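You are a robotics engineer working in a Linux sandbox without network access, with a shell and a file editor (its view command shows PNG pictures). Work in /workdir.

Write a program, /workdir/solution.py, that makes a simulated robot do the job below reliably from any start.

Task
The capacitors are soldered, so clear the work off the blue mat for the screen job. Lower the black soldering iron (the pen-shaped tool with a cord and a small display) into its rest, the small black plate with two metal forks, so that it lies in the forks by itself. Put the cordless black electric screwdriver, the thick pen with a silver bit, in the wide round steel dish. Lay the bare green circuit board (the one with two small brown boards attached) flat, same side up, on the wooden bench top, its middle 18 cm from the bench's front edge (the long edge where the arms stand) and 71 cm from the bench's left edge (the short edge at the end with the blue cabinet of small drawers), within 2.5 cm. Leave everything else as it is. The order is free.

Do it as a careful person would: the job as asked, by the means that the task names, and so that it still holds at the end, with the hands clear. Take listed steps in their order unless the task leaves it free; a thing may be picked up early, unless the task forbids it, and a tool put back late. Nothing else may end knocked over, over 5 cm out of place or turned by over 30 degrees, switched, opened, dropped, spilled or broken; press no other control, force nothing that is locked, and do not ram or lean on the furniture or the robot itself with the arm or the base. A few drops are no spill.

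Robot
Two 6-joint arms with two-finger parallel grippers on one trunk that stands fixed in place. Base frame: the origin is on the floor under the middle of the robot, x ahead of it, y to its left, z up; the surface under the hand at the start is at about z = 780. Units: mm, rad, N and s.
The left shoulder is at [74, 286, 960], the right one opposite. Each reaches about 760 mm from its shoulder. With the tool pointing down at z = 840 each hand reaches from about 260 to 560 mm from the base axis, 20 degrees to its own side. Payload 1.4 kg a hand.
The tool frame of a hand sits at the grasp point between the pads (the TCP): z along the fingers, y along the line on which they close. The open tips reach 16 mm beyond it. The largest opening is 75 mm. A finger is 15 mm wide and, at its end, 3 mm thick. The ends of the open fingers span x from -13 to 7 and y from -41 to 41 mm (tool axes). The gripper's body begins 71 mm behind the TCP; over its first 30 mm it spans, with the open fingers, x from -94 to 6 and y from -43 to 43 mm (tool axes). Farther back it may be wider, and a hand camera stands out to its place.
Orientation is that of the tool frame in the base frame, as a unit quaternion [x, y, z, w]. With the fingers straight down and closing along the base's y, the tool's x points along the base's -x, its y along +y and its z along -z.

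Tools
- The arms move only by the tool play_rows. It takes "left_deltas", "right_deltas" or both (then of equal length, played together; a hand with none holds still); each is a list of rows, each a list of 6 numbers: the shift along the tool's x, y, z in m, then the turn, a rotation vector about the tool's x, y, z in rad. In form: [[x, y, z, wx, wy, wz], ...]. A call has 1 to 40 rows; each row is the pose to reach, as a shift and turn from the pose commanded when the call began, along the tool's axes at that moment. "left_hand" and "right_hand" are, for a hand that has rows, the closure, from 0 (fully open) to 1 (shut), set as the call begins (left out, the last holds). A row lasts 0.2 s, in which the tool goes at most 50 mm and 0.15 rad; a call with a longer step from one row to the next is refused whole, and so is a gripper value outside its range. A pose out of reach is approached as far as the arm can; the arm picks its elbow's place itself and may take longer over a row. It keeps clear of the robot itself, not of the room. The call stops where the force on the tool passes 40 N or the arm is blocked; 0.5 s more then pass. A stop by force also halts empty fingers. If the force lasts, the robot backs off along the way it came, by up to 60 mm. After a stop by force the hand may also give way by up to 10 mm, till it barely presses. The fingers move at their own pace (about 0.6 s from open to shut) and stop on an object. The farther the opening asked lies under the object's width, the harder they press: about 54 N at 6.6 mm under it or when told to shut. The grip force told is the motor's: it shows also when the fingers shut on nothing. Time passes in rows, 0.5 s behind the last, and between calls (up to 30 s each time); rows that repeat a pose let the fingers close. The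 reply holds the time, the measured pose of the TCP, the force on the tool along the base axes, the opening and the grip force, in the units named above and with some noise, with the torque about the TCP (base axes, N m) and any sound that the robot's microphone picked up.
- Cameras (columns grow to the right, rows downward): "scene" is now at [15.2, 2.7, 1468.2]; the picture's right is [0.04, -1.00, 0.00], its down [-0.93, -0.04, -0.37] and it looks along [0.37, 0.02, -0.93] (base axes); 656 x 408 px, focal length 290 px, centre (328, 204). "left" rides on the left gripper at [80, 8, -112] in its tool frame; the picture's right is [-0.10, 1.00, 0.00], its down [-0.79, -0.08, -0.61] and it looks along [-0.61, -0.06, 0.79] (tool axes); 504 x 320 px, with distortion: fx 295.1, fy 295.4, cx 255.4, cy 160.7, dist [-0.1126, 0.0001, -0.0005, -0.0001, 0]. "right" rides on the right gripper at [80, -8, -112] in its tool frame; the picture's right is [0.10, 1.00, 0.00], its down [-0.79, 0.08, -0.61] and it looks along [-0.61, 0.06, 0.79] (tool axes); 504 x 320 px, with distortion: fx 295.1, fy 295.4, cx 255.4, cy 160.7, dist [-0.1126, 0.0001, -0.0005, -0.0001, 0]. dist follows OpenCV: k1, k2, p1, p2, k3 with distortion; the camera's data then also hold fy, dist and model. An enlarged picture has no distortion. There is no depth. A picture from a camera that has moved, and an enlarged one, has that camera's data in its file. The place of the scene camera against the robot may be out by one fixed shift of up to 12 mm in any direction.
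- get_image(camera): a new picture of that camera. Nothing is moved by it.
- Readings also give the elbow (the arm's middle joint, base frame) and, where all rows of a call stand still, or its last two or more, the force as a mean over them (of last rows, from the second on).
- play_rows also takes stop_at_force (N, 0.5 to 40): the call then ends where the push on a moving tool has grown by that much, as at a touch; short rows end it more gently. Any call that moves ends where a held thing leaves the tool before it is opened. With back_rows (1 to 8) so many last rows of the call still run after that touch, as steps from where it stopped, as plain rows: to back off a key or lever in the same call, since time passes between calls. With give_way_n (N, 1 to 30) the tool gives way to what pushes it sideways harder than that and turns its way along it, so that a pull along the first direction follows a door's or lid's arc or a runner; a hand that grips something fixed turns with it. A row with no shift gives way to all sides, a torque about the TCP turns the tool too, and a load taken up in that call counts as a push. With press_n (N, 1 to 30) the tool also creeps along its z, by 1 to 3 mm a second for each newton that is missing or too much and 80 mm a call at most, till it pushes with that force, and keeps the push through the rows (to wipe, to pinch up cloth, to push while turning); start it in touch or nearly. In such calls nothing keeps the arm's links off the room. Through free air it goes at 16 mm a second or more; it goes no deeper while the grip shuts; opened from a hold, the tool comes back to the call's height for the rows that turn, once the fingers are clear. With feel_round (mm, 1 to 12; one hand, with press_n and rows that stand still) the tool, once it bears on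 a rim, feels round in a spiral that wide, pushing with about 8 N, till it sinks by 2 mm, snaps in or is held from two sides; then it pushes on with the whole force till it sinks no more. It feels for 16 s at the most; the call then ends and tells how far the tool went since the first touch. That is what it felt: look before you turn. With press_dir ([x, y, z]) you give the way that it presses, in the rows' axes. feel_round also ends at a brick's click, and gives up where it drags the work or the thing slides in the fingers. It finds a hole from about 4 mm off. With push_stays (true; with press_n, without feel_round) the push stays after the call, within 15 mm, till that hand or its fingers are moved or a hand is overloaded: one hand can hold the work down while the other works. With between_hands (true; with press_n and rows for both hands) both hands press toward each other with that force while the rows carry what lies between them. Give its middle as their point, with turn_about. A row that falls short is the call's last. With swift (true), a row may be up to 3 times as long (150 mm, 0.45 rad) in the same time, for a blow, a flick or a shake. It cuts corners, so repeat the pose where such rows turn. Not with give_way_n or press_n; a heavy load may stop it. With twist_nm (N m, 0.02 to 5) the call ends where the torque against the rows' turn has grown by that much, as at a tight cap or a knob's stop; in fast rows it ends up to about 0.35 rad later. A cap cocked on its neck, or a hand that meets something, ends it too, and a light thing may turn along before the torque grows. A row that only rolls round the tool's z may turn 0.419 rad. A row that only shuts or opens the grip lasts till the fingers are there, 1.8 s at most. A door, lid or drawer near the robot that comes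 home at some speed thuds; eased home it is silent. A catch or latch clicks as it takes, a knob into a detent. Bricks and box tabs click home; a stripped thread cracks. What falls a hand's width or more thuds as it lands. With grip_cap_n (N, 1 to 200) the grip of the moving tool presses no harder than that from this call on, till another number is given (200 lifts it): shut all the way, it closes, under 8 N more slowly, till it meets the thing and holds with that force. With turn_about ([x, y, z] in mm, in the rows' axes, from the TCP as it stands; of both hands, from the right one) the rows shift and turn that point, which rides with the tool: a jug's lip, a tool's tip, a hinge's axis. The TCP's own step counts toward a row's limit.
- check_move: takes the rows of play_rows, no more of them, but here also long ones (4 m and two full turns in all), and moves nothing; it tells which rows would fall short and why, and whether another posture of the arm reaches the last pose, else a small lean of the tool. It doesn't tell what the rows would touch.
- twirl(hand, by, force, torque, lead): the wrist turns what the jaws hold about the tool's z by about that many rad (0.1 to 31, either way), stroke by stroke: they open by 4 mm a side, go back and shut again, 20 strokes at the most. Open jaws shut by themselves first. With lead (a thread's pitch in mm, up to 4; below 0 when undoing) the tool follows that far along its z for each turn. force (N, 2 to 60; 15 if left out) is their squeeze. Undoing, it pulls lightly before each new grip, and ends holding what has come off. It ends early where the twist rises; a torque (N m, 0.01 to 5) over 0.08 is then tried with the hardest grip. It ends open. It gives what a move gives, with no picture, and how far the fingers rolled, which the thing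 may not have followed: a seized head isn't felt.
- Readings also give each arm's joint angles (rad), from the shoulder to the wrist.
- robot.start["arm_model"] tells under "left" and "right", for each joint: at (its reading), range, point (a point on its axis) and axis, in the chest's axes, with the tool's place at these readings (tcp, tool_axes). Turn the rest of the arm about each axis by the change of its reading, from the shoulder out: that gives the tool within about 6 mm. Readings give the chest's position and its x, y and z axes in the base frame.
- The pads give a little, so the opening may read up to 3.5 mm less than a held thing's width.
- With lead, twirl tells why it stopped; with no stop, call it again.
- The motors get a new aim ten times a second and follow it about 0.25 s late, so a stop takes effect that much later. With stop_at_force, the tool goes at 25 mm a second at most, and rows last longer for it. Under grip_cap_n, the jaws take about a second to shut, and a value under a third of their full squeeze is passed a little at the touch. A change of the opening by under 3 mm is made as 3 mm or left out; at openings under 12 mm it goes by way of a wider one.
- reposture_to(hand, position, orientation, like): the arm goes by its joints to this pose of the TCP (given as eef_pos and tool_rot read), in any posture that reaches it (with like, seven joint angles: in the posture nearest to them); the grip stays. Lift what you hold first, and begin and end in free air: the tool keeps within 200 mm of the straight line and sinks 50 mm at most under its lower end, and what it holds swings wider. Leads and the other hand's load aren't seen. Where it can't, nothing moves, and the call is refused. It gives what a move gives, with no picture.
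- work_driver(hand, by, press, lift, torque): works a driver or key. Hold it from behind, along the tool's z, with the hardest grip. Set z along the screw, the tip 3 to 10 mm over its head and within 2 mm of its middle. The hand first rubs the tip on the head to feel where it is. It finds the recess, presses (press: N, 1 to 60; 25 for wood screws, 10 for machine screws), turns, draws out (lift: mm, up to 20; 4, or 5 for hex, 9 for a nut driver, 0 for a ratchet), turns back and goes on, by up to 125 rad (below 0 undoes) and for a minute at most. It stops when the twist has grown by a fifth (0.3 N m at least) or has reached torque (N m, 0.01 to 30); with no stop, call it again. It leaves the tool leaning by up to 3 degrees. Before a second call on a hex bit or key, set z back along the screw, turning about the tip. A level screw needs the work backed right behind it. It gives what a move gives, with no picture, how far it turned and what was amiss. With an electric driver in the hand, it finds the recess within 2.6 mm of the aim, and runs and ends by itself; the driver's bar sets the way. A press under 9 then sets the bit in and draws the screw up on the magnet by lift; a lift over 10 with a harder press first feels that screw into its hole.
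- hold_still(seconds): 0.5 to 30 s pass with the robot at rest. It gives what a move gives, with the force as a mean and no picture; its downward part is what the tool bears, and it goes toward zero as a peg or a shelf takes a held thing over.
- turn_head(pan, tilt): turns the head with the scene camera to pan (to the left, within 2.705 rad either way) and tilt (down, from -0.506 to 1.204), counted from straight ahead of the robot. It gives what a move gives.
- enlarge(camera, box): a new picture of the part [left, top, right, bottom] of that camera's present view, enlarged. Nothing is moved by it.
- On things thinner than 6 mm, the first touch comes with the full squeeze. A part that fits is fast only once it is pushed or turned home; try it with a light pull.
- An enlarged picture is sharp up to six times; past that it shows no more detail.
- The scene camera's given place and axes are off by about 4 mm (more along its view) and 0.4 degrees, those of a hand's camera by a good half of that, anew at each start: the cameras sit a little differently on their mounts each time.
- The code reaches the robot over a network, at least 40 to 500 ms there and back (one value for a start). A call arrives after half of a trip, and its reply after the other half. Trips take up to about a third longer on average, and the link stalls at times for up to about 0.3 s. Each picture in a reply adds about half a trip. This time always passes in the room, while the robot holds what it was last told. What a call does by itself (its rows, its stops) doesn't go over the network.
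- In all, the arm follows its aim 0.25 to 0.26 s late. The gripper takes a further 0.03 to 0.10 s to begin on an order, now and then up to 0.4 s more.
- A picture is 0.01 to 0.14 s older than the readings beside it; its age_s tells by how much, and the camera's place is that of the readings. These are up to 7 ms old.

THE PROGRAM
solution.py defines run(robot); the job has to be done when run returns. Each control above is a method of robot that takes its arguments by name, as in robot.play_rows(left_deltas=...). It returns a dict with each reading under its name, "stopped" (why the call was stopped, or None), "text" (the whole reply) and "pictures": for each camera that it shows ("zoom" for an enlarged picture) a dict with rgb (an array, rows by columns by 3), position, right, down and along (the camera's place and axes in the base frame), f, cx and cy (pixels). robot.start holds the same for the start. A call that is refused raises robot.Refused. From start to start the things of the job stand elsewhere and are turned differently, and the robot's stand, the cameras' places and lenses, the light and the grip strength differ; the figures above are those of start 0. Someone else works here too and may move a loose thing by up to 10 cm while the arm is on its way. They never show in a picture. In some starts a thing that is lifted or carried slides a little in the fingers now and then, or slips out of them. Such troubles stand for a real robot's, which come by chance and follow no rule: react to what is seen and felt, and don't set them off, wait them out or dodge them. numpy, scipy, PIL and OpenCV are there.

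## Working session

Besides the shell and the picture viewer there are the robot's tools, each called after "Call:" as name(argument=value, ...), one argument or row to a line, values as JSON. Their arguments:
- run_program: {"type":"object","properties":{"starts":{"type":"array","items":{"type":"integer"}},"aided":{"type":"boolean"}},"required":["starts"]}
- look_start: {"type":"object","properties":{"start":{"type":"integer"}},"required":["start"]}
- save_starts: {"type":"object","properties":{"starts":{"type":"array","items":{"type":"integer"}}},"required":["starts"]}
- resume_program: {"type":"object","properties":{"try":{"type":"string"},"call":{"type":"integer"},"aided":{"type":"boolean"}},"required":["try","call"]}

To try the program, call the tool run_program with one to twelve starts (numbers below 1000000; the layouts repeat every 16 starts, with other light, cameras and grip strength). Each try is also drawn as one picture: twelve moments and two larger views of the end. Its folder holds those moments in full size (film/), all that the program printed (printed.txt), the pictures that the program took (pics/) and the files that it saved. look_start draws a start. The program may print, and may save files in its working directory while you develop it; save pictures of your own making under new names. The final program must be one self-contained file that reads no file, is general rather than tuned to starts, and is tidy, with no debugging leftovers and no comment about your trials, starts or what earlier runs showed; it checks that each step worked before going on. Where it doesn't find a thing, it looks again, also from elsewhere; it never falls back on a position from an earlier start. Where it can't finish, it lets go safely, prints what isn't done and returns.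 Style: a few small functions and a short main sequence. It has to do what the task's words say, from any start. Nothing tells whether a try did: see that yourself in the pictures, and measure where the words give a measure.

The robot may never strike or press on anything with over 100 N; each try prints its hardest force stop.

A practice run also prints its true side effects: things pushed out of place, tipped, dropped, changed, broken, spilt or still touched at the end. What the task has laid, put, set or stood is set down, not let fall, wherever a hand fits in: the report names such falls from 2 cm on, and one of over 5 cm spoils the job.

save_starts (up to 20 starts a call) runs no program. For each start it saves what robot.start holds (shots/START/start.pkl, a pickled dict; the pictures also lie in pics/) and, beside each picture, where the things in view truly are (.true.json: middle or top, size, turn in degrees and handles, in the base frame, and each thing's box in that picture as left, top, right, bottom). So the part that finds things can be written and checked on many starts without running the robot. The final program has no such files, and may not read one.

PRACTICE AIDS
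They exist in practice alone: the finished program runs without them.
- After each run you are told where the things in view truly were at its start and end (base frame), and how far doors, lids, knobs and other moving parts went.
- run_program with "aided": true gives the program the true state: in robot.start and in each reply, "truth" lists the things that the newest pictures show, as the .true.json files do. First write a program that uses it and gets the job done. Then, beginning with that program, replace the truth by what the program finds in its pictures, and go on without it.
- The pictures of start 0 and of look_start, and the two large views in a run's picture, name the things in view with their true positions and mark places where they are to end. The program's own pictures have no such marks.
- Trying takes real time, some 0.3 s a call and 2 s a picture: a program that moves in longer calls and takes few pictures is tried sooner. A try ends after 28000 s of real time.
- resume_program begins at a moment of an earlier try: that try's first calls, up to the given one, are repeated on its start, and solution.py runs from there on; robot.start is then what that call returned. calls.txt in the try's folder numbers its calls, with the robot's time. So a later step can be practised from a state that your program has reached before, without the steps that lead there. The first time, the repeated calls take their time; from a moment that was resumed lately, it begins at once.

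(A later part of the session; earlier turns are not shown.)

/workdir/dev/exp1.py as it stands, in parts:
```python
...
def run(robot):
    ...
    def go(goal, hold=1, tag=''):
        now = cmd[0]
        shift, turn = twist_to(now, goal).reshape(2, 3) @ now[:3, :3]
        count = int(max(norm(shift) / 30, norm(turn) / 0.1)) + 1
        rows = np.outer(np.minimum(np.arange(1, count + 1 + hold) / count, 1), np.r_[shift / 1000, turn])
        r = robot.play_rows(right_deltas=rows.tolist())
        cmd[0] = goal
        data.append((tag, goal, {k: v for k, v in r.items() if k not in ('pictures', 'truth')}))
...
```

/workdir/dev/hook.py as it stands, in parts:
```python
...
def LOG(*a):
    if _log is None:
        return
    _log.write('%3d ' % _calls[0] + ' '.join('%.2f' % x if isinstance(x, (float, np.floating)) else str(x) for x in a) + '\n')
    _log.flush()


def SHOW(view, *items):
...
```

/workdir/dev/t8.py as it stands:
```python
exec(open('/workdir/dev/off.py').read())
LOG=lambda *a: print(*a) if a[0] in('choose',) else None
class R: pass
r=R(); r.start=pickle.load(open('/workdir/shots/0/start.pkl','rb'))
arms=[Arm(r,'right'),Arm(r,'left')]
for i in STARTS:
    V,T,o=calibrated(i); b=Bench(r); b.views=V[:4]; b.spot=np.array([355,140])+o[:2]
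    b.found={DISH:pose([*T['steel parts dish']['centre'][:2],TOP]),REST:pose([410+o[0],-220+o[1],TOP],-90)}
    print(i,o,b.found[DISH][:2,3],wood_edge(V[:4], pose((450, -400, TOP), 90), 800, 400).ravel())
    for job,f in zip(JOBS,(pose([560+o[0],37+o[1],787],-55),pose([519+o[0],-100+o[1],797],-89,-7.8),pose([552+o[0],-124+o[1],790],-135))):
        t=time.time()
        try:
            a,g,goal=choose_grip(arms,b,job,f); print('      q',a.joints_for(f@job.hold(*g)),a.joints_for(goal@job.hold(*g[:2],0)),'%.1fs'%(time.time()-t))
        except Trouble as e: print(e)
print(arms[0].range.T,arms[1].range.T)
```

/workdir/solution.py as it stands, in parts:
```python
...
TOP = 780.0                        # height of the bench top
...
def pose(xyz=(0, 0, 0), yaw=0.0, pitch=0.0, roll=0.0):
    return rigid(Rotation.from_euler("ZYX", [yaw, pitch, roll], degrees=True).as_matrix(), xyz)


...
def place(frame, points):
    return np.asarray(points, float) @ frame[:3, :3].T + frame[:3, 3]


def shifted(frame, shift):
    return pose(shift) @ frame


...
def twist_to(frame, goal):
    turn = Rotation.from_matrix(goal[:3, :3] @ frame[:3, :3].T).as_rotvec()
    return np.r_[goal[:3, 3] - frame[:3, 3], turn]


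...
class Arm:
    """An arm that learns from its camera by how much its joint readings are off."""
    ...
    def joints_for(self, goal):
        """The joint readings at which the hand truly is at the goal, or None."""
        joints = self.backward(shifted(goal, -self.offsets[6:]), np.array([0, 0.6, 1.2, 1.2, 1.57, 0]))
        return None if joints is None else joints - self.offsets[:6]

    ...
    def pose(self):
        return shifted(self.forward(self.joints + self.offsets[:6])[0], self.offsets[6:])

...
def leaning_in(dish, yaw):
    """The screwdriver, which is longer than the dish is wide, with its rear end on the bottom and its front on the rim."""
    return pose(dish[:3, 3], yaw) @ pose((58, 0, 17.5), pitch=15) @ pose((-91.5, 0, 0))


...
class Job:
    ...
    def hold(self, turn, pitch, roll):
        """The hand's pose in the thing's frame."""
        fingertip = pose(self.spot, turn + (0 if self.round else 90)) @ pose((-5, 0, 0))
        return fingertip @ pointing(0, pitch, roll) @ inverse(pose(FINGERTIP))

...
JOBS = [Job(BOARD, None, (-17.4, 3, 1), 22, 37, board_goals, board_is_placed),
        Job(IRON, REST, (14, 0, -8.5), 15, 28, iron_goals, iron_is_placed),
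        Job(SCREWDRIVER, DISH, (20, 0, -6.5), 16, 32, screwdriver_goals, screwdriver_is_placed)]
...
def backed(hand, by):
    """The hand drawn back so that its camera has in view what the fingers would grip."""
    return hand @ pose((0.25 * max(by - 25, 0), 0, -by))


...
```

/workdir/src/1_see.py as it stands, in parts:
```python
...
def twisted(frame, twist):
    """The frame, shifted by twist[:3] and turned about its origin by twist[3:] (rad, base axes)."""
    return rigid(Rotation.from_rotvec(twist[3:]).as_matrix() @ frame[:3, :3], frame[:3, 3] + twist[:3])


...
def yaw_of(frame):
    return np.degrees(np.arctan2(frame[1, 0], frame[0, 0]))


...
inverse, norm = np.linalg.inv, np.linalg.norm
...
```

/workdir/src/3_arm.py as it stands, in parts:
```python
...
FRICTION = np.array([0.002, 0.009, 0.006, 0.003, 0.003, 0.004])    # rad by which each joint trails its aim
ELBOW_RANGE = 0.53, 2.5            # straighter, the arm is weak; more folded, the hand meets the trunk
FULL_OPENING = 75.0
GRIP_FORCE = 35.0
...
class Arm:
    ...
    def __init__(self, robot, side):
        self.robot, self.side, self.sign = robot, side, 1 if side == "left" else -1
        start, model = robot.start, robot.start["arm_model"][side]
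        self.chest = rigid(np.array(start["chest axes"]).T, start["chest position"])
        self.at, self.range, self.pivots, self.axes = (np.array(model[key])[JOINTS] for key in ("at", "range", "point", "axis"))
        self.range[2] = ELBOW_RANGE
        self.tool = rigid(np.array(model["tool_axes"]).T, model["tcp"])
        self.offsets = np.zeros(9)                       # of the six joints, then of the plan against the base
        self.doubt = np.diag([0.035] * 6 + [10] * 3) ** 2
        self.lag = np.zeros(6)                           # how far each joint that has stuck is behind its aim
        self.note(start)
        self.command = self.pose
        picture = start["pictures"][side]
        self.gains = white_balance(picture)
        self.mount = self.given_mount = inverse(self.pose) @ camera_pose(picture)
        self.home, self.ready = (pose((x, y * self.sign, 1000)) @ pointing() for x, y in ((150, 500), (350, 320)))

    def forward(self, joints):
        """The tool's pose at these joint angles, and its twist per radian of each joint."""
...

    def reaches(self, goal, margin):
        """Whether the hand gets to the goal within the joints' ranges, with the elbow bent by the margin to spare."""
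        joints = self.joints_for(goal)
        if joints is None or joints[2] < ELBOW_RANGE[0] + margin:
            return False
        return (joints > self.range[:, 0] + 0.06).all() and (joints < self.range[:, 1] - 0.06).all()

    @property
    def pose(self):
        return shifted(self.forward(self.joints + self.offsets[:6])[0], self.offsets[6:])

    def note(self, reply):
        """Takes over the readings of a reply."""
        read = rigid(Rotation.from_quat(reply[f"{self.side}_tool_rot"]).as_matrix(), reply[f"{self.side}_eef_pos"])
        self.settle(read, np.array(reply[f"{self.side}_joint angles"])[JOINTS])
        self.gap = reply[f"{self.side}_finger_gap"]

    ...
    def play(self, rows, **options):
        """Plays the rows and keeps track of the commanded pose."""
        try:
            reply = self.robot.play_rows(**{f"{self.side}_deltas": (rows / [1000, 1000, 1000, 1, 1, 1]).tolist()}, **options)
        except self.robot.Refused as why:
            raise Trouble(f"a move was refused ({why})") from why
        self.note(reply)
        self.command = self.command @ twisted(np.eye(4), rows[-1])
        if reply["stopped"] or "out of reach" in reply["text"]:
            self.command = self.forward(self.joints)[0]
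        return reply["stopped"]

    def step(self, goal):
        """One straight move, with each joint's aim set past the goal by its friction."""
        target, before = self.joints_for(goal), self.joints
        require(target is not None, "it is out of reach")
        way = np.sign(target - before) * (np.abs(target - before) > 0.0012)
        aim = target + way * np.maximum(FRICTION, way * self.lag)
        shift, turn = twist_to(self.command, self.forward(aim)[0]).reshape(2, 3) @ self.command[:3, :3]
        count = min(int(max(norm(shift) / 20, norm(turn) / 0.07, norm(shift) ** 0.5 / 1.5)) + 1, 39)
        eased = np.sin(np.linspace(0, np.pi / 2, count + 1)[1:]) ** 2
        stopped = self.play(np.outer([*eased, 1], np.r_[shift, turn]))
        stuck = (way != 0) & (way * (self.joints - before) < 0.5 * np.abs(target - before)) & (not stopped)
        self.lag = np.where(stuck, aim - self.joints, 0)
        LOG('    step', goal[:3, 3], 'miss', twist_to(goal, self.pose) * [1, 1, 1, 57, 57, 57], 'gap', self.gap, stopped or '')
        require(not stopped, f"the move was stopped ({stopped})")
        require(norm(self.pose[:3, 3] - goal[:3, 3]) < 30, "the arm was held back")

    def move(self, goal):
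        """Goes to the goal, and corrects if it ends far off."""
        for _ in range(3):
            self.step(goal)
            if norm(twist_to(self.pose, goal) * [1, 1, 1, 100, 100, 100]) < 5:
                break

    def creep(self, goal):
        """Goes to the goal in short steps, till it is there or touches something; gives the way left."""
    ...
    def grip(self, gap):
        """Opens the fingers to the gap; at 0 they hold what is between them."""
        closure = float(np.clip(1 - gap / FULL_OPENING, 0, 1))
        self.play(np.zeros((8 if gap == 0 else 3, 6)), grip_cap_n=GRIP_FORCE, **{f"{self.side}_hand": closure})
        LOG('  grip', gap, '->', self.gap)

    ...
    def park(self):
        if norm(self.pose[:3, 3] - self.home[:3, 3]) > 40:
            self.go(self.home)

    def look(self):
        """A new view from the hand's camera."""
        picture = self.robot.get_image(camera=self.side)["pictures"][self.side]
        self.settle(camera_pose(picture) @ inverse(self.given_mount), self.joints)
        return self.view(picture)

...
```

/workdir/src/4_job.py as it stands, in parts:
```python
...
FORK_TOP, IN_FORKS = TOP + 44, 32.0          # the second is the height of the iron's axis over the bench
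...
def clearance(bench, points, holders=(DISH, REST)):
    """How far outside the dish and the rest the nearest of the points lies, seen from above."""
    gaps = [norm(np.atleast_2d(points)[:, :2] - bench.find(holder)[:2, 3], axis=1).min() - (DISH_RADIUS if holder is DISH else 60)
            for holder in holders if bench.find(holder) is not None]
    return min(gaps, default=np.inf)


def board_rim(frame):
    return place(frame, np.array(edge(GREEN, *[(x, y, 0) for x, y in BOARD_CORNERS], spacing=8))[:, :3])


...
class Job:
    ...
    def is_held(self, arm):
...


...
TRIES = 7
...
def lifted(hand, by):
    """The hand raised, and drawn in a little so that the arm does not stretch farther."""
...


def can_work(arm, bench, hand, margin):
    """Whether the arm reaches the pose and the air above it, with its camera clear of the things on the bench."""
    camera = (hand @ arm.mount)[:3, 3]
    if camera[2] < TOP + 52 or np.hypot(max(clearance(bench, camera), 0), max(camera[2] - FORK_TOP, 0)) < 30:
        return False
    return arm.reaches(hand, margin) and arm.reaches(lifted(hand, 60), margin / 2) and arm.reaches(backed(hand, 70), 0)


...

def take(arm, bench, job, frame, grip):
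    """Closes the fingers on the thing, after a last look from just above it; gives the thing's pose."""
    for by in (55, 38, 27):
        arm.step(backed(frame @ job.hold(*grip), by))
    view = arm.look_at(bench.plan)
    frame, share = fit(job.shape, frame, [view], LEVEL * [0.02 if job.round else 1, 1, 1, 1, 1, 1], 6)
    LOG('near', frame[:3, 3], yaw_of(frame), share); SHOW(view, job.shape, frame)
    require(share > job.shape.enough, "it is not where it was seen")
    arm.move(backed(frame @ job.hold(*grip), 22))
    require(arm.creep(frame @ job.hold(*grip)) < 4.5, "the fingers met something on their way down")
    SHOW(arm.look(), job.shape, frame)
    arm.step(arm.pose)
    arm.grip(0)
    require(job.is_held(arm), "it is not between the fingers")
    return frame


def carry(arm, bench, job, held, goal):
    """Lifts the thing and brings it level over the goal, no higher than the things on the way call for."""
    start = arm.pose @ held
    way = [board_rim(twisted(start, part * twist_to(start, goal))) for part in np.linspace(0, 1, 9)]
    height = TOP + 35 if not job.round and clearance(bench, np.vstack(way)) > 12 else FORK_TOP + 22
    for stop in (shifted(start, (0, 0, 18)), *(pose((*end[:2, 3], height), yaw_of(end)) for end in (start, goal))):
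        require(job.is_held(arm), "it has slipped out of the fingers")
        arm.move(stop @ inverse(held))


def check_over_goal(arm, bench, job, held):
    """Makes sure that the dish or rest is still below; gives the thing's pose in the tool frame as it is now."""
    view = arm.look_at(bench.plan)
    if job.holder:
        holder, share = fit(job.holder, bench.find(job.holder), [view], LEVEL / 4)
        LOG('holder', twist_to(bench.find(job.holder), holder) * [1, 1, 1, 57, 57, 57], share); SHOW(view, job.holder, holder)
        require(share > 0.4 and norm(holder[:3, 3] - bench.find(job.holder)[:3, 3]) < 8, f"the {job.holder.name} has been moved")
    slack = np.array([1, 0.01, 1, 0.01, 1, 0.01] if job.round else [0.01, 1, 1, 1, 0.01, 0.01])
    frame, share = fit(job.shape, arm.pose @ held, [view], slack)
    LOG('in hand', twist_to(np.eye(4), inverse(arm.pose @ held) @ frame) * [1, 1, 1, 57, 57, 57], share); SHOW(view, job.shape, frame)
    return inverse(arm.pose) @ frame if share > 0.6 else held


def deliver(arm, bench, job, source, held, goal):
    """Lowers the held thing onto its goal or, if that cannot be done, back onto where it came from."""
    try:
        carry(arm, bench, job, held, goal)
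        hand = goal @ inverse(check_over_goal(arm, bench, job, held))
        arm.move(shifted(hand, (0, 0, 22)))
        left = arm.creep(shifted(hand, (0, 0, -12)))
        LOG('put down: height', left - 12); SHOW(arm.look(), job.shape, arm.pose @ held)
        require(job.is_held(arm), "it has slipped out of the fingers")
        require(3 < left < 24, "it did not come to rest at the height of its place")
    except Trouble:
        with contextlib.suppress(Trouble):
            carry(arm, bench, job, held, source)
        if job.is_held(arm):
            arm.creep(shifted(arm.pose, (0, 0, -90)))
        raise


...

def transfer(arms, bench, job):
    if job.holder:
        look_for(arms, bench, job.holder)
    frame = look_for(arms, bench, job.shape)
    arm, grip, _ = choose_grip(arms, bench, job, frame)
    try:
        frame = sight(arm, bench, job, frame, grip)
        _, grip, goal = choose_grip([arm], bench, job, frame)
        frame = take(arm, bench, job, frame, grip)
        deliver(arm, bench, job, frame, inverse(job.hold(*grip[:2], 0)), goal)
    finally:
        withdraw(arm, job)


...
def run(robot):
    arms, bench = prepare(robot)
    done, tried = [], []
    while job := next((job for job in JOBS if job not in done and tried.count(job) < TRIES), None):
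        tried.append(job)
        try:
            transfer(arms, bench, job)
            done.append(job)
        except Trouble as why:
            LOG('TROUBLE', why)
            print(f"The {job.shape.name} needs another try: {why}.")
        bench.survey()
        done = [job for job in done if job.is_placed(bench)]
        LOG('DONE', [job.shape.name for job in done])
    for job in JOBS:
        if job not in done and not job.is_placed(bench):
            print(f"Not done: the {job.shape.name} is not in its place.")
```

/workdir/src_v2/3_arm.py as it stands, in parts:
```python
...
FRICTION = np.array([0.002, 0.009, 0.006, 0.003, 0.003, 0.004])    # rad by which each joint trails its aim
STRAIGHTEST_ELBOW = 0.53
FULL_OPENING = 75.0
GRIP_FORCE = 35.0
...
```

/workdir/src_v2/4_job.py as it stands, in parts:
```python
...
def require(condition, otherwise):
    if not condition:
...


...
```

```bash
cd /workdir; cat > dev/exp2.py <<'EOF'


def run(robot):
    global _log
    _log = open('log.txt', 'w')
    arm = Arm(robot, "right")
    job = JOBS[2]
    def rows(*goals):
        return [(np.r_[(twist_to(arm.command, g).reshape(2, 3) @ arm.command[:3, :3]).ravel()] / [1000, 1000, 1000, 1, 1, 1]).tolist() for g in goals]
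    first = True
    for dx, dy in itertools.product((215, 245, 275), (-130, -80, -30, 30)):
        out = []
        for yaw in (-195, -180, -165, -150, -135, -105, -75, -45):
            hand = leaning_in(pose((dx, dy, TOP)), yaw) @ job.hold(180, 22, 0)
            q = arm.joints_for(hand)
            r = robot.check_move(right_deltas=rows(arm.ready, lifted(hand, 50), shifted(hand, (0, 0, -12)), backed(hand, 25), shifted(backed(hand, 25), (0, 0, 45)), arm.ready, arm.home))
            if first: LOG(r); first = False
            wrist = place(hand, (0, 0, -200))
            LOG(dx, dy, yaw, None if q is None else q * 10, wrist, (hand @ arm.mount)[:3, 3], r['text'][:330].replace('\n', ' | '))
EOF
cat src/*.py dev/hook.py dev/exp2.py > solution.py
```

```text
(no output)
```

Call:
run_program(
  starts=[0],
  aided=true,
)

```text
start 0: the program ran to its end; ended at 8 s after 96 calls; force stops 0; side effects: none; picture: runs/011_start0/film.png
truly, at the start (base frame, mm): soldering iron middle [519.0, -100.0, 797.0], turned -89.0 degrees; soldering iron cradle top [410.0, -220.0, 806.0], turned -90.0 degrees; electric screwdriver middle [552.0, -124.0, 790.0], turned -135.0 degrees; steel parts dish middle [344.0, -48.0, 801.0], turned 120.0 degrees; green circuit board middle [560.0, 37.0, 789.0], turned -55.0 degrees; workbench front strip top [305.0, 0.0, 780.0], turned -90.0 degrees; soldering iron rest middle [410.0, -220.0, 802.0], turned -90.0 degrees; brown power board middle [491.0, 65.0, 792.0], turned to -0.0 degrees (shut -12.0, open 35.0); four-wire ribbon middle [508.0, 71.0, 788.0], turned to 0.0 degrees (shut -35.0, open 5.0); brown headphone board middle [520.0, 102.0, 786.0], turned to 0.0 degrees (shut -30.0, open 30.0);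 wire nippers middle [582.0, -155.0, 786.0], turned -90.0 degrees; nippers handle middle [598.0, -191.0, 788.0], turned to -0.0 degrees (shut 0.0, open 21.0); tester key middle [495.0, 266.0, 807.0], slid to -0.0 (shut 0.0, open 2.0); volume wheel middle [591.0, 58.0, 790.0], turned to -0.0 degrees (shut 0.0, open 240.0); narrow sorting mat middle [610.0, -276.0, 782.0], turned -90.0 degrees; tester spring contact middle [476.0, 315.0, 790.0], slid to -0.0 (shut 0.0, open 2.0)
truly, at the end (base frame, mm): soldering iron middle [519.0, -100.0, 797.0], turned -89.0 degrees; soldering iron cradle top [410.0, -220.0, 806.0], turned -90.0 degrees; electric screwdriver middle [552.0, -124.0, 790.0], turned -135.0 degrees; steel parts dish middle [344.0, -48.0, 801.0], turned 120.0 degrees; green circuit board middle [560.0, 37.0, 789.0], turned -55.0 degrees; workbench front strip top [305.0, 0.0, 780.0], turned -90.0 degrees; soldering iron rest middle [410.0, -220.0, 802.0], turned -90.0 degrees; brown power board middle [491.0, 65.0, 792.0], turned to -0.0 degrees (shut -12.0, open 35.0); four-wire ribbon middle [508.0, 71.0, 788.0], turned to 0.0 degrees (shut -35.0, open 5.0); brown headphone board middle [520.0, 102.0, 786.0], turned to 0.0 degrees (shut -30.0, open 30.0); wire nippers middle [582.0, -155.0, 786.0], turned -90.0 degrees; nippers handle middle [598.0, -191.0, 788.0], turned to -0.0 degrees (shut 0.0, open 21.0); tester key middle [495.0, 266.0, 807.0], slid to -0.0 (shut 0.0, open 2.0); volume wheel middle [591.0, 58.0, 790.0], turned to -0.0 degrees (shut 0.0, open 240.0); narrow sorting mat middle [610.0, -276.0, 782.0], turned -90.0 degrees; tester spring contact middle [476.0, 315.0, 790.0], slid to -0.0 (shut 0.0, open 2.0)
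truly, parts that move: brown power board turns from -12 (shut) to 35 (open) degrees: -0 at the start, -0 to -0 on the way, -0 at the end; four-wire ribbon turns from -35 (shut) to 5 (open) degrees: 0 at the start, 0 to 0 on the way, 0 at the end; brown headphone board turns from -30 (shut) to 30 (open) degrees: 0 at the start, 0 to 0 on the way, 0 at the end; nippers handle turns from 0 (shut) to 21 (open) degrees: -0 at the start, -0 to -0 on the way, -0 at the end; tester key slides from 0 (shut) to 2 (open) mm: -0 at the start, -0 to -0 on the way, -0 at the end; volume wheel turns from 0 (shut) to 240 (open) degrees: -0 at the start, -0 to -0 on the way, -0 at the end; tester spring contact slides from 0 (shut) to 2 (open) mm: -0 at the start, -0 to -0 on the way, -0 at the end
```

```bash
cd /workdir; head -1 runs/011_start0/log.txt | cut -c1-900; tail -n +2 runs/011_start0/log.txt | sed 's/  */ /g; s/the arm would meet the robot.s body/BODY/g' | cut -c1-200 | awk 'NR<=8 || NR%1==0' | cut -c1-175 | head -70
```

```text
  0 {'stopped': None, 'text': "right hand would fall short: row 3 (row 3: the arm would meet the robot's body; short by 17.0 mm and 0.0 rad; another posture of the arm reaches the last pose)", 'right hand would fall short': "row 3 (row 3: the arm would meet the robot's body; short by 17.0 mm and 0.0 rad; another posture of the arm reaches the last pose)", 'truth': [{'name': 'soldering iron', 'centre': [519.0, -100.0, 797.0], 'size': [213.0, 15.0, 12.0], 'yaw': -89.0, 'tilt': 10, 'foot_top_z': [776.0, 817.0]}, {'name': 'soldering iron cradle', 'top': [410.0, -220.0, 806.0], 'size': [90.0, 18.0], 'yaw': -90.0}, {'name': 'electric screwdriver', 'centre': [552.0, -124.0, 790.0], 'size': [180.0, 16.0, 16.0], 'yaw': -135.0, 'tilt': 0, 'foot_top_z': [782.0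, 798.0]}, {'name': 'steel parts dish', 'centre': [344.0, -48.0, 801.0], 'size': [150.0, 146.0, 42.0], 'yaw': 120.0, 'tilt': 0, 'foot_top_z':
 0 215 -130 -195 [11. -0.5 25.8 4.5 22. 13.1] [101.7 -99.6 984.5] [ 89.9 -103.9 866.5] right hand would fall short: row 3 (row 3: BODY; short by 17.0 mm and 0.0 rad; another p
 0 215 -130 -180 [10.7 -1.5 26.9 2.6 21.3 9.7] [ 97.7 -130. 984.5] [ 87.4 -137.2 866.5] right hand would fall short: row 3 (row 3: BODY; short by 17.0 mm and 0.0 rad; another 
 0 215 -130 -165 [10.2 -2.4 27.8 1. 20. 6.4] [ 101.7 -160.4 984.5] [ 93.6 -170. 866.5] right hand would fall short: row 3 (row 3: BODY; short by 17.0 mm and 0.0 rad; another p
 0 215 -130 -150 [ 9.4 -3. 28.4 0.1 18.2 3.4] [ 113.4 -188.6 984.5] [ 108. -200. 866.5] right hand would fall short: row 3, 4, 6, 7 (row 3: BODY; short by 40.0 mm and 0.0 rad;
 0 215 -130 -135 [ 8.5 -3.3 28.6 -0.3 16.1 0.5] [ 132.1 -212.9 984.5] [ 129.8 -225.3 866.5] right hand would fall short: row 3, 4, 5, 6, 7 (row 3: BODY; short by 33.0 mm and 0
 0 215 -130 -105 [ 6.7 -2.7 28. 0.6 12. -5.4] [ 184.6 -243.3 984.5] [ 188.9 -255.1 866.5] right hand would fall short: row 3, 4 (row 3: BODY; short by 46.0 mm and 0.0 rad; ano
 0 215 -130 -75 [ 5.7 -0.8 26.2 3.8 9.6 -11.9] [ 245.4 -243.3 984.5] [ 255. -251.4 866.5] right hand would fall short: row 3 (row 3: BODY; short by 61.0 mm and 0.0 rad; anothe
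 0 215 -130 -45 [ 5.7 1.4 23.8 7.8 9.4 -18.4] [ 297.9 -212.9 984.5] [ 310.3 -215.2 866.5] every row is in reach
 0 215 -80 -195 [11.9 1.4 23.8 5.3 22.1 14.2] [101.7 -49.6 984.5] [ 89.9 -53.9 866.5] right hand would fall short: row 3 (row 3: BODY; short by 17.0 mm and 0.0 rad; another po
 0 215 -80 -180 [11.7 0.4 25. 3.1 21.6 10.8] [ 97.7 -80. 984.5] [ 87.4 -87.2 866.5] right hand would fall short: row 3 (row 3: BODY; short by 17.0 mm and 0.0 rad; another post
 0 215 -80 -165 [11.3 -0.4 26.1 1.2 20.5 7.6] [ 101.7 -110.4 984.5] [ 93.6 -120. 866.5] right hand would fall short: row 3 (row 3: BODY; short by 17.0 mm and 0.0 rad; another 
 0 215 -80 -150 [10.8 -1. 26.8 -0.1 18.9 4.6] [ 113.4 -138.6 984.5] [ 108. -150. 866.5] right hand would fall short: row 3 (row 3: BODY; short by 22.0 mm and 0.0 rad; another 
 0 215 -80 -135 [10.1 -1.3 27.2 -0.9 17. 1.8] [ 132.1 -162.9 984.5] [ 129.8 -175.3 866.5] right hand would fall short: row 3, 4 (row 3: BODY; short by 33.0 mm and 0.0 rad; ano
 0 215 -80 -105 [ 8.6 -1.1 27. -0.4 13. -3.7] [ 184.6 -193.3 984.5] [ 188.9 -205.1 866.5] right hand would fall short: row 3, 4 (row 3: BODY; short by 49.0 mm and 0.0 rad; ano
 0 215 -80 -75 [ 7.5 0.1 25.4 2.5 10.1 -9.8] [ 245.4 -193.3 984.5] [ 255. -201.4 866.5] right hand would fall short: row 3 (row 3: BODY; short by 64.0 mm and 0.0 rad; another 
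 0 215 -80 -45 [ 7.3 2.1 22.9 6.9 9.3 -16.5] [ 297.9 -162.9 984.5] [ 310.3 -165.2 866.5] right hand would fall short: row 3 (row 3: BODY; short by 55.0 mm and 0.0 rad; another
 0 215 -30 -195 [12.5 3. 21.7 6.3 22.2 15. ] [101.7 0.4 984.5] [ 89.9 -3.9 866.5] right hand would fall short: row 2, 3, 4, 5, 6 (row 2: the arm would meet the other arm; shor
 0 215 -30 -180 [12.4 2.1 23. 3.9 21.8 11.6] [ 97.7 -30. 984.5] [ 87.4 -37.2 866.5] right hand would fall short: row 2, 3, 4, 5 (row 2: the arm would meet the other arm; short
 0 215 -30 -165 [12.1 1.3 24.2 1.8 20.8 8.4] [101.7 -60.4 984.5] [ 93.6 -70. 866.5] right hand would fall short: row 3 (row 3: BODY; short by 17.0 mm and 0.0 rad; another post
 0 215 -30 -150 [11.7 0.8 25. 0.2 19.4 5.4] [113.4 -88.6 984.5] [ 108. -100. 866.5] right hand would fall short: row 3 (row 3: BODY; short by 22.0 mm and 0.0 rad; another post
 0 215 -30 -135 [11.1 0.4 25.6 -0.8 17.7 2.7] [ 132.1 -112.9 984.5] [ 129.8 -125.3 866.5] right hand would fall short: row 3, 4 (row 3: BODY; short by 32.0 mm and 0.0 rad; ano
 0 215 -30 -105 [ 9.9 0.4 25.6 -0.8 13.8 -2.6] [ 184.6 -143.3 984.5] [ 188.9 -155.1 866.5] right hand would fall short: row 3, 4 (row 3: BODY; short by 52.0 mm and 0.0 rad; an
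 0 215 -30 -75 [ 8.9 1.3 24.2 1.8 10.6 -8.4] [ 245.4 -143.3 984.5] [ 255. -151.4 866.5] right hand would fall short: row 2, 3, 5 (row 2: the arm would meet the other arm; shor
 0 215 -30 -45 [ 8.5 3. 21.7 6.3 9.3 -14.9] [ 297.9 -112.9 984.5] [ 310.3 -115.2 866.5] right hand would fall short: row 2, 3, 4, 5, 6 (row 2: the arm would meet the other arm
 0 215 30 -195 [13. 4.9 18.8 7.6 22.2 15.6] [101.7 60.4 984.5] [ 89.9 56.1 866.5] right hand would fall short: row 2, 3, 4, 5, 6 (row 2: the arm would meet the other arm; shor
 0 215 30 -180 [13. 4. 20.3 5.1 21.9 12.3] [ 97.7 30. 984.5] [ 87.4 22.8 866.5] right hand would fall short: row 2, 3, 4, 5, 6 (row 2: the arm would meet the other arm; short 
 0 215 30 -165 [12.8 3.2 21.6 2.8 21.1 9.1] [101.7 -0.4 984.5] [ 93.6 -10. 866.5] right hand would fall short: row 2, 3, 4, 5, 6 (row 2: the arm would meet the other arm; shor
 0 215 30 -150 [12.4 2.7 22.6 1. 19.8 6.1] [113.4 -28.6 984.5] [108. -40. 866.5] right hand would fall short: row 2, 3, 4, 5 (row 2: the arm would meet the other arm; short by
 0 215 30 -135 [12. 2.3 23.3 -0.2 18.2 3.4] [132.1 -52.9 984.5] [129.8 -65.3 866.5] right hand would fall short: row 3, 4 (row 3: BODY; short by 32.0 mm and 0.0 rad; another p
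 0 215 30 -105 [11. 2.2 23.5 -0.6 14.4 -1.7] [184.6 -83.3 984.5] [188.9 -95.1 866.5] right hand would fall short: row 2, 3, 4, 5, 6 (row 2: the arm would meet the other arm; s
 0 215 30 -75 [10.1 2.8 22.3 1.5 11.1 -7.1] [245.4 -83.3 984.5] [255. -91.4 866.5] right hand would fall short: row 2, 3, 4, 5, 6 (row 2: the arm would meet the other arm; sho
 0 215 30 -45 [ 9.6 4.3 19.8 6. 9.4 -13.5] [297.9 -52.9 984.5] [310.3 -55.2 866.5] right hand would fall short: row 2, 3, 4, 5, 6 (row 2: the arm would meet the other arm; sho
 0 245 -130 -195 [ 9.8 -0.1 25.4 3.6 21.8 11.6] [131.7 -99.6 984.5] [ 119.9 -103.9 866.5] right hand would fall short: row 3 (row 3: BODY; short by 17.0 mm and 0.0 rad; anothe
 0 245 -130 -180 [ 9.4 -1. 26.5 1.7 20.8 8.3] [ 127.7 -130. 984.5] [ 117.4 -137.2 866.5] right hand would fall short: row 3 (row 3: BODY; short by 17.0 mm and 0.0 rad; another
 0 245 -130 -165 [ 8.9 -1.7 27.3 0.3 19.3 5.2] [ 131.7 -160.4 984.5] [ 123.6 -170. 866.5] right hand would fall short: row 3 (row 3: BODY; short by 17.0 mm and 0.0 rad; anothe
 0 245 -130 -150 [ 8.1 -2.1 27.8 -0.6 17.4 2.3] [ 143.4 -188.6 984.5] [ 138. -200. 866.5] right hand would fall short: row 3 (row 3: BODY; short by 17.0 mm and 0.0 rad; anothe
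 0 245 -130 -135 [ 7.3 -2.2 27.9 -0.8 15.4 -0.4] [ 162.1 -212.9 984.5] [ 159.8 -225.3 866.5] right hand would fall short: row 3 (row 3: BODY; short by 17.0 mm and 0.0 rad; ano
 0 245 -130 -105 [ 5.8 -1.5 27.1 0.7 11.6 -6.2] [ 214.6 -243.3 984.5] [ 218.9 -255.1 866.5] every row is in reach
 0 245 -130 -75 [ 5. 0.3 25.1 4.3 9.5 -12.7] [ 275.4 -243.3 984.5] [ 285. -251.4 866.5] every row is in reach
 0 245 -130 -45 [ 5. 2.4 22.6 8.5 9.5 -19.2] [ 327.9 -212.9 984.5] [ 340.3 -215.2 866.5] every row is in reach
 0 245 -80 -195 [10.8 1.6 23.5 4.6 22. 12.9] [131.7 -49.6 984.5] [119.9 -53.9 866.5] right hand would fall short: row 2, 3 (row 2: the arm would meet the other arm; short by 3
 0 245 -80 -180 [10.6 0.8 24.7 2.4 21.2 9.6] [127.7 -80. 984.5] [117.4 -87.2 866.5] right hand would fall short: row 3 (row 3: BODY; short by 17.0 mm and 0.0 rad; another post
 0 245 -80 -165 [10.2 0.1 25.7 0.6 20. 6.5] [ 131.7 -110.4 984.5] [ 123.6 -120. 866.5] right hand would fall short: row 3 (row 3: BODY; short by 17.0 mm and 0.0 rad; another p
 0 245 -80 -150 [ 9.6 -0.4 26.3 -0.5 18.3 3.6] [ 143.4 -138.6 984.5] [ 138. -150. 866.5] right hand would fall short: row 3 (row 3: BODY; short by 17.0 mm and 0.0 rad; another
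 0 245 -80 -135 [ 9. -0.6 26.6 -1.1 16.4 0.9] [ 162.1 -162.9 984.5] [ 159.8 -175.3 866.5] right hand would fall short: row 3 (row 3: BODY; short by 17.0 mm and 0.0 rad; anothe
 0 245 -80 -105 [ 7.6 -0.2 26.1 -0.2 12.5 -4.6] [ 214.6 -193.3 984.5] [ 218.9 -205.1 866.5] every row is in reach
 0 245 -80 -75 [ 6.7 1. 24.3 3.1 9.9 -10.7] [ 275.4 -193.3 984.5] [ 285. -201.4 866.5] every row is in reach
 0 245 -80 -45 [ 6.6 3. 21.8 7.7 9.3 -17.3] [ 327.9 -162.9 984.5] [ 340.3 -165.2 866.5] every row is in reach
 0 245 -30 -195 [11.6 3.2 21.4 5.7 22.1 13.8] [131.7 0.4 984.5] [119.9 -3.9 866.5] right hand would fall short: row 2, 3, 4, 5, 6 (row 2: the arm would meet the other arm; sho
 0 245 -30 -180 [11.4 2.3 22.7 3.3 21.5 10.5] [127.7 -30. 984.5] [117.4 -37.2 866.5] right hand would fall short: row 2, 3, 4, 5, 6 (row 2: the arm would meet the other arm; s
 0 245 -30 -165 [11.1 1.7 23.8 1.3 20.4 7.4] [131.7 -60.4 984.5] [123.6 -70. 866.5] right hand would fall short: row 2, 3, 4, 5, 6 (row 2: the arm would meet the other arm; sh
 0 245 -30 -150 [10.7 1.2 24.6 -0.1 18.9 4.5] [143.4 -88.6 984.5] [ 138. -100. 866.5] right hand would fall short: row 2, 3, 4, 5 (row 2: the arm would meet the other arm; sho
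 0 245 -30 -135 [10.1 1. 25. -0.9 17.1 1.8] [ 162.1 -112.9 984.5] [ 159.8 -125.3 866.5] right hand would fall short: row 2, 3, 4 (row 2: the arm would meet the other arm; shor
 0 245 -30 -105 [ 8.9 1.1 24.8 -0.5 13.3 -3.4] [ 214.6 -143.3 984.5] [ 218.9 -155.1 866.5] right hand would fall short: row 2, 3, 4 (row 2: the arm would meet the other arm; s
 0 245 -30 -75 [ 8.1 2. 23.2 2.4 10.3 -9.2] [ 275.4 -143.3 984.5] [ 285. -151.4 866.5] right hand would fall short: row 2, 3, 5 (row 2: the arm would meet the other arm; short
 0 245 -30 -45 [ 7.8 3.8 20.6 7.1 9.3 -15.8] [ 327.9 -112.9 984.5] [ 340.3 -115.2 866.5] right hand would fall short: row 2, 3, 4, 5, 6 (row 2: the arm would meet the other ar
 0 245 30 -195 [12.2 5.1 18.5 7.1 22.1 14.6] [131.7 60.4 984.5] [119.9 56.1 866.5] right hand would fall short: row 2, 3, 4, 5, 6 (row 2: the arm would meet the other arm; sho
 0 245 30 -180 [12.1 4.2 20.1 4.6 21.7 11.3] [127.7 30. 984.5] [117.4 22.8 866.5] right hand would fall short: row 2, 3, 4, 5, 6 (row 2: the arm would meet the other arm; shor
 0 245 30 -165 [11.9 3.5 21.3 2.4 20.7 8.2] [131.7 -0.4 984.5] [123.6 -10. 866.5] right hand would fall short: row 2, 3, 4, 5, 6 (row 2: the arm would meet the other arm; shor
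 0 245 30 -150 [11.6 3. 22.3 0.7 19.3 5.3] [143.4 -28.6 984.5] [138. -40. 866.5] right hand would fall short: row 2, 3, 4, 5, 6 (row 2: the arm would meet the other arm; short
 0 245 30 -135 [11.1 2.7 22.8 -0.3 17.7 2.6] [162.1 -52.9 984.5] [159.8 -65.3 866.5] right hand would fall short: row 2, 3, 4, 5, 6 (row 2: the arm would meet the other arm; s
 0 245 30 -105 [10.1 2.7 22.9 -0.4 13.9 -2.4] [214.6 -83.3 984.5] [218.9 -95.1 866.5] right hand would fall short: row 2, 3, 4, 5, 6 (row 2: the arm would meet the other arm; 
 0 245 30 -75 [ 9.3 3.4 21.4 2.2 10.8 -7.9] [275.4 -83.3 984.5] [285. -91.4 866.5] right hand would fall short: row 2, 3, 4, 5, 6 (row 2: the arm would meet the other arm; sho
 0 245 30 -45 [ 9. 5. 18.7 6.9 9.3 -14.3] [327.9 -52.9 984.5] [340.3 -55.2 866.5] right hand would fall short: row 2, 3, 4, 5, 6 (row 2: the arm would meet the other arm; shor
 0 275 -130 -195 [ 8.8 0.5 25. 2.9 21.5 10.5] [161.7 -99.6 984.5] [ 149.9 -103.9 866.5] right hand would fall short: row 3 (row 3: BODY; short by 17.0 mm and 0.0 rad; another 
 0 275 -130 -180 [ 8.4 -0.3 26. 1. 20.3 7.3] [ 157.7 -130. 984.5] [ 147.4 -137.2 866.5] right hand would fall short: row 3 (row 3: BODY; short by 17.0 mm and 0.0 rad; another 
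 0 275 -130 -165 [ 7.8 -0.8 26.7 -0.3 18.7 4.3] [ 161.7 -160.4 984.5] [ 153.6 -170. 866.5] right hand would fall short: row 3 (row 3: BODY; short by 17.0 mm and 0.0 rad; anoth
 0 275 -130 -150 [ 7.1 -1.1 27.1 -0.9 16.8 1.5] [ 173.4 -188.6 984.5] [ 168. -200. 866.5] right hand would fall short: row 3 (row 3: BODY; short by 17.0 mm and 0.0 rad; anothe
 0 275 -130 -135 [ 6.4 -1.1 27.1 -1. 14.8 -1.2] [ 192.1 -212.9 984.5] [ 189.8 -225.3 866.5] every row is in reach
 0 275 -130 -105 [ 5.1 -0.4 26.1 0.9 11.2 -6.9] [ 244.6 -243.3 984.5] [ 248.9 -255.1 866.5] every row is in reach
```

```bash
cd /workdir; python3 - <<'EOF'
p='src/3_arm.py'; s=open(p).read()
s=s.replace('''ELBOW_RANGE = 0.53, 2.5            # straighter, the arm is weak; more folded, the hand meets the trunk
''','''STRAIGHTEST_ELBOW = 0.53
''')
s=s.replace("        self.range[2] = ELBOW_RANGE\n","")
s=s.replace("ELBOW_RANGE[0]","STRAIGHTEST_ELBOW")
s=s.replace('''    @property
''','''    def row_to(self, joints):
        """The shift and turn from the commanded pose to that of these joint readings, as the robot takes them."""
        shift, turn = twist_to(self.command, self.forward(joints)[0]).reshape(2, 3) @ self.command[:3, :3]
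        return np.r_[shift / 1000, turn]

    def passes(self, goals):
        """Whether the hand can go through these poses without meeting the robot itself."""
        way = [self.joints_for(goal) for goal in (self.ready, *goals, self.ready)]
        if any(joints is None for joints in way):
            return False
        reply = self.robot.check_move(**{f"{self.side}_deltas": [self.row_to(joints).tolist() for joints in way]})
        LOG('  check', reply["text"][:150])
        return "fall short" not in reply["text"]

    @property
''')
s=s.replace('''(rows / [1000, 1000, 1000, 1, 1, 1]).tolist()''','rows.tolist()')
s=s.replace('''twisted(np.eye(4), rows[-1])''','twisted(np.eye(4), rows[-1] * [1000, 1000, 1000, 1, 1, 1])')
s=s.replace('''        shift, turn = twist_to(self.command, self.forward(aim)[0]).reshape(2, 3) @ self.command[:3, :3]
        count = min(int(max(norm(shift) / 20, norm(turn) / 0.07, norm(shift) ** 0.5 / 1.5)) + 1, 39)
''','''        row = self.row_to(aim)
        length, angle = 1000 * norm(row[:3]), norm(row[3:])
        count = min(int(max(length / 20, angle / 0.07, length ** 0.5 / 1.5)) + 1, 39)
''')
s=s.replace("np.outer([*eased, 1], np.r_[shift, turn])","np.outer([*eased, 1], row)")
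open(p,'w').write(s)

p='src/4_job.py'; s=open(p).read()
s=s.replace('''    return arm.reaches(hand, margin) and arm.reaches(lifted(hand, 60), margin / 2) and arm.reaches(backed(hand, 70), 0)
''','''    if not (arm.reaches(hand, margin) and arm.reaches(lifted(hand, 60), margin / 2) and arm.reaches(backed(hand, 70), 0)):
        return False
    return arm.passes([lifted(hand, 60), shifted(hand, (-10, 0, -12)), backed(hand, 25), lifted(backed(hand, 25), 45)])
''')
old=s[s.index("def carry"):s.index("def check_over_goal")]
new='''def way_over(bench, job, start, goal):
    """The thing's poses on the way to above its goal, no higher than the things in between call for."""
    rims = [board_rim(twisted(start, part * twist_to(start, goal))) for part in np.linspace(0, 1, 9)]
    height = TOP + 38 if not job.round and clearance(bench, np.vstack(rims)) > 12 else FORK_TOP + 27
    return [lifted(start, 18), lifted(start, max(height - start[2, 3], 22)), pose((*goal[:2, 3], height), yaw_of(goal))]


'''
s=s.replace(old,new)
old=s[s.index("def deliver"):s.index("def transfer")]
new='''def deliver(arm, bench, job, held, goal):
    """Lowers the held thing onto its goal or, if that cannot be done, back onto where it came from."""
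    source, passed = arm.pose, []
    try:
        for stop in way_over(bench, job, source @ held, goal):
            passed.append(stop @ inverse(held))
            arm.step(passed[-1])
            require(job.is_held(arm), "it has slipped out of the fingers")
        hand = goal @ inverse(check_over_goal(arm, bench, job, held))
        arm.move(shifted(hand, (0, 0, 22)))
        left = arm.creep(shifted(hand, (0, 0, -12)))
        LOG('put down: height', left - 12); SHOW(arm.look(), job.shape, arm.pose @ held)
        require(job.is_held(arm), "it has slipped out of the fingers")
        require(3 < left < 24, "it did not come to rest at the height of its place")
    except Trouble:
        for stop in reversed(passed):
            if job.is_held(arm):
                with contextlib.suppress(Trouble):
                    arm.step(stop)
        if job.is_held(arm):
            arm.creep(lifted(source, -30))
        raise


def withdraw(arm, job):
    """Lets go, draws the fingers out and parks the hand."""
    with contextlib.suppress(Trouble):
        arm.step(arm.pose)
    arm.grip(job.opening)
    hand = arm.pose
    for stop in (backed(hand, 7), backed(hand, 25), lifted(backed(hand, 25), 50)):
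        with contextlib.suppress(Trouble):
            arm.step(stop)
    SHOW(arm.look())
    with contextlib.suppress(Trouble):
        arm.park()


'''
s=s.replace(old,new)
s=s.replace('''        frame = take(arm, bench, job, frame, grip)
        deliver(arm, bench, job, frame, inverse(job.hold(*grip[:2], 0)), goal)''','''        take(arm, bench, job, frame, grip)
        deliver(arm, bench, job, inverse(job.hold(*grip[:2], 0)), goal)''')
s=s.replace('''after a last look from just above it; gives the thing's pose."""''','''after a last look from just above it."""''')
s=s.replace('''    require(job.is_held(arm), "it is not between the fingers")
    return frame
''','''    require(job.is_held(arm), "it is not between the fingers")
''')
s=s.replace('''            print(f"The {job.shape.name} needs another try: {why}.")
''','''            print(f"The {job.shape.name} is not moved yet: {why}.")
            if tried.count(job) == TRIES:
                break
''')
open(p,'w').write(s)
EOF
sed -i 's/^class R: pass/class R:\n    def check_move(s,**k): return {"text":""}/' dev/t8.py; python3 dev/t8.py 2>&1 | head -8; bash dev/build.sh; sed -n '/^def run/,$p' src/4_job.py
```

```text
0 [0. 0. 0.] [344. -48.] [ 178.79 -400.    179.1   398.  ]
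choose right 0.36 0 34 0 [355. 140. 785.] -55.0
      q [0.62 1.08 0.95 0.52 1.58 0.01] [1.06 0.83 1.44 0.33 1.82 0.38] 0.4s
choose right 0.36 180 16 0 [ 410. -203.  812.] -89.99999999999999
      q [ 0.42  1.05  0.92  1.12  1.44 -1.17] [ 0.21  0.46  1.89  0.73  1.3  -1.35] 0.1s
choose right 0.36 180 13 0 [365.48 -26.52 821.18] -135.0
      q [ 0.33  1.02  1.    0.92  1.47 -0.45] [ 0.72  0.34  2.1   0.21  1.54 -0.06] 0.0s
1 [ 0. 50.  0.] [265.  17.] [ 180.97 -400.    178.34  398.  ]
def run(robot):
    arms, bench = prepare(robot)
    done, tried = [], []
    while job := next((job for job in JOBS if job not in done and tried.count(job) < TRIES), None):
        tried.append(job)
        try:
            transfer(arms, bench, job)
            done.append(job)
        except Trouble as why:
            LOG('TROUBLE', why)
            print(f"The {job.shape.name} is not moved yet: {why}.")
            if tried.count(job) == TRIES:
                break
        bench.survey()
        done = [job for job in done if job.is_placed(bench)]
        LOG('DONE', [job.shape.name for job in done])
    for job in JOBS:
        if job not in done and not job.is_placed(bench):
            print(f"Not done: the {job.shape.name} is not in its place.")
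```

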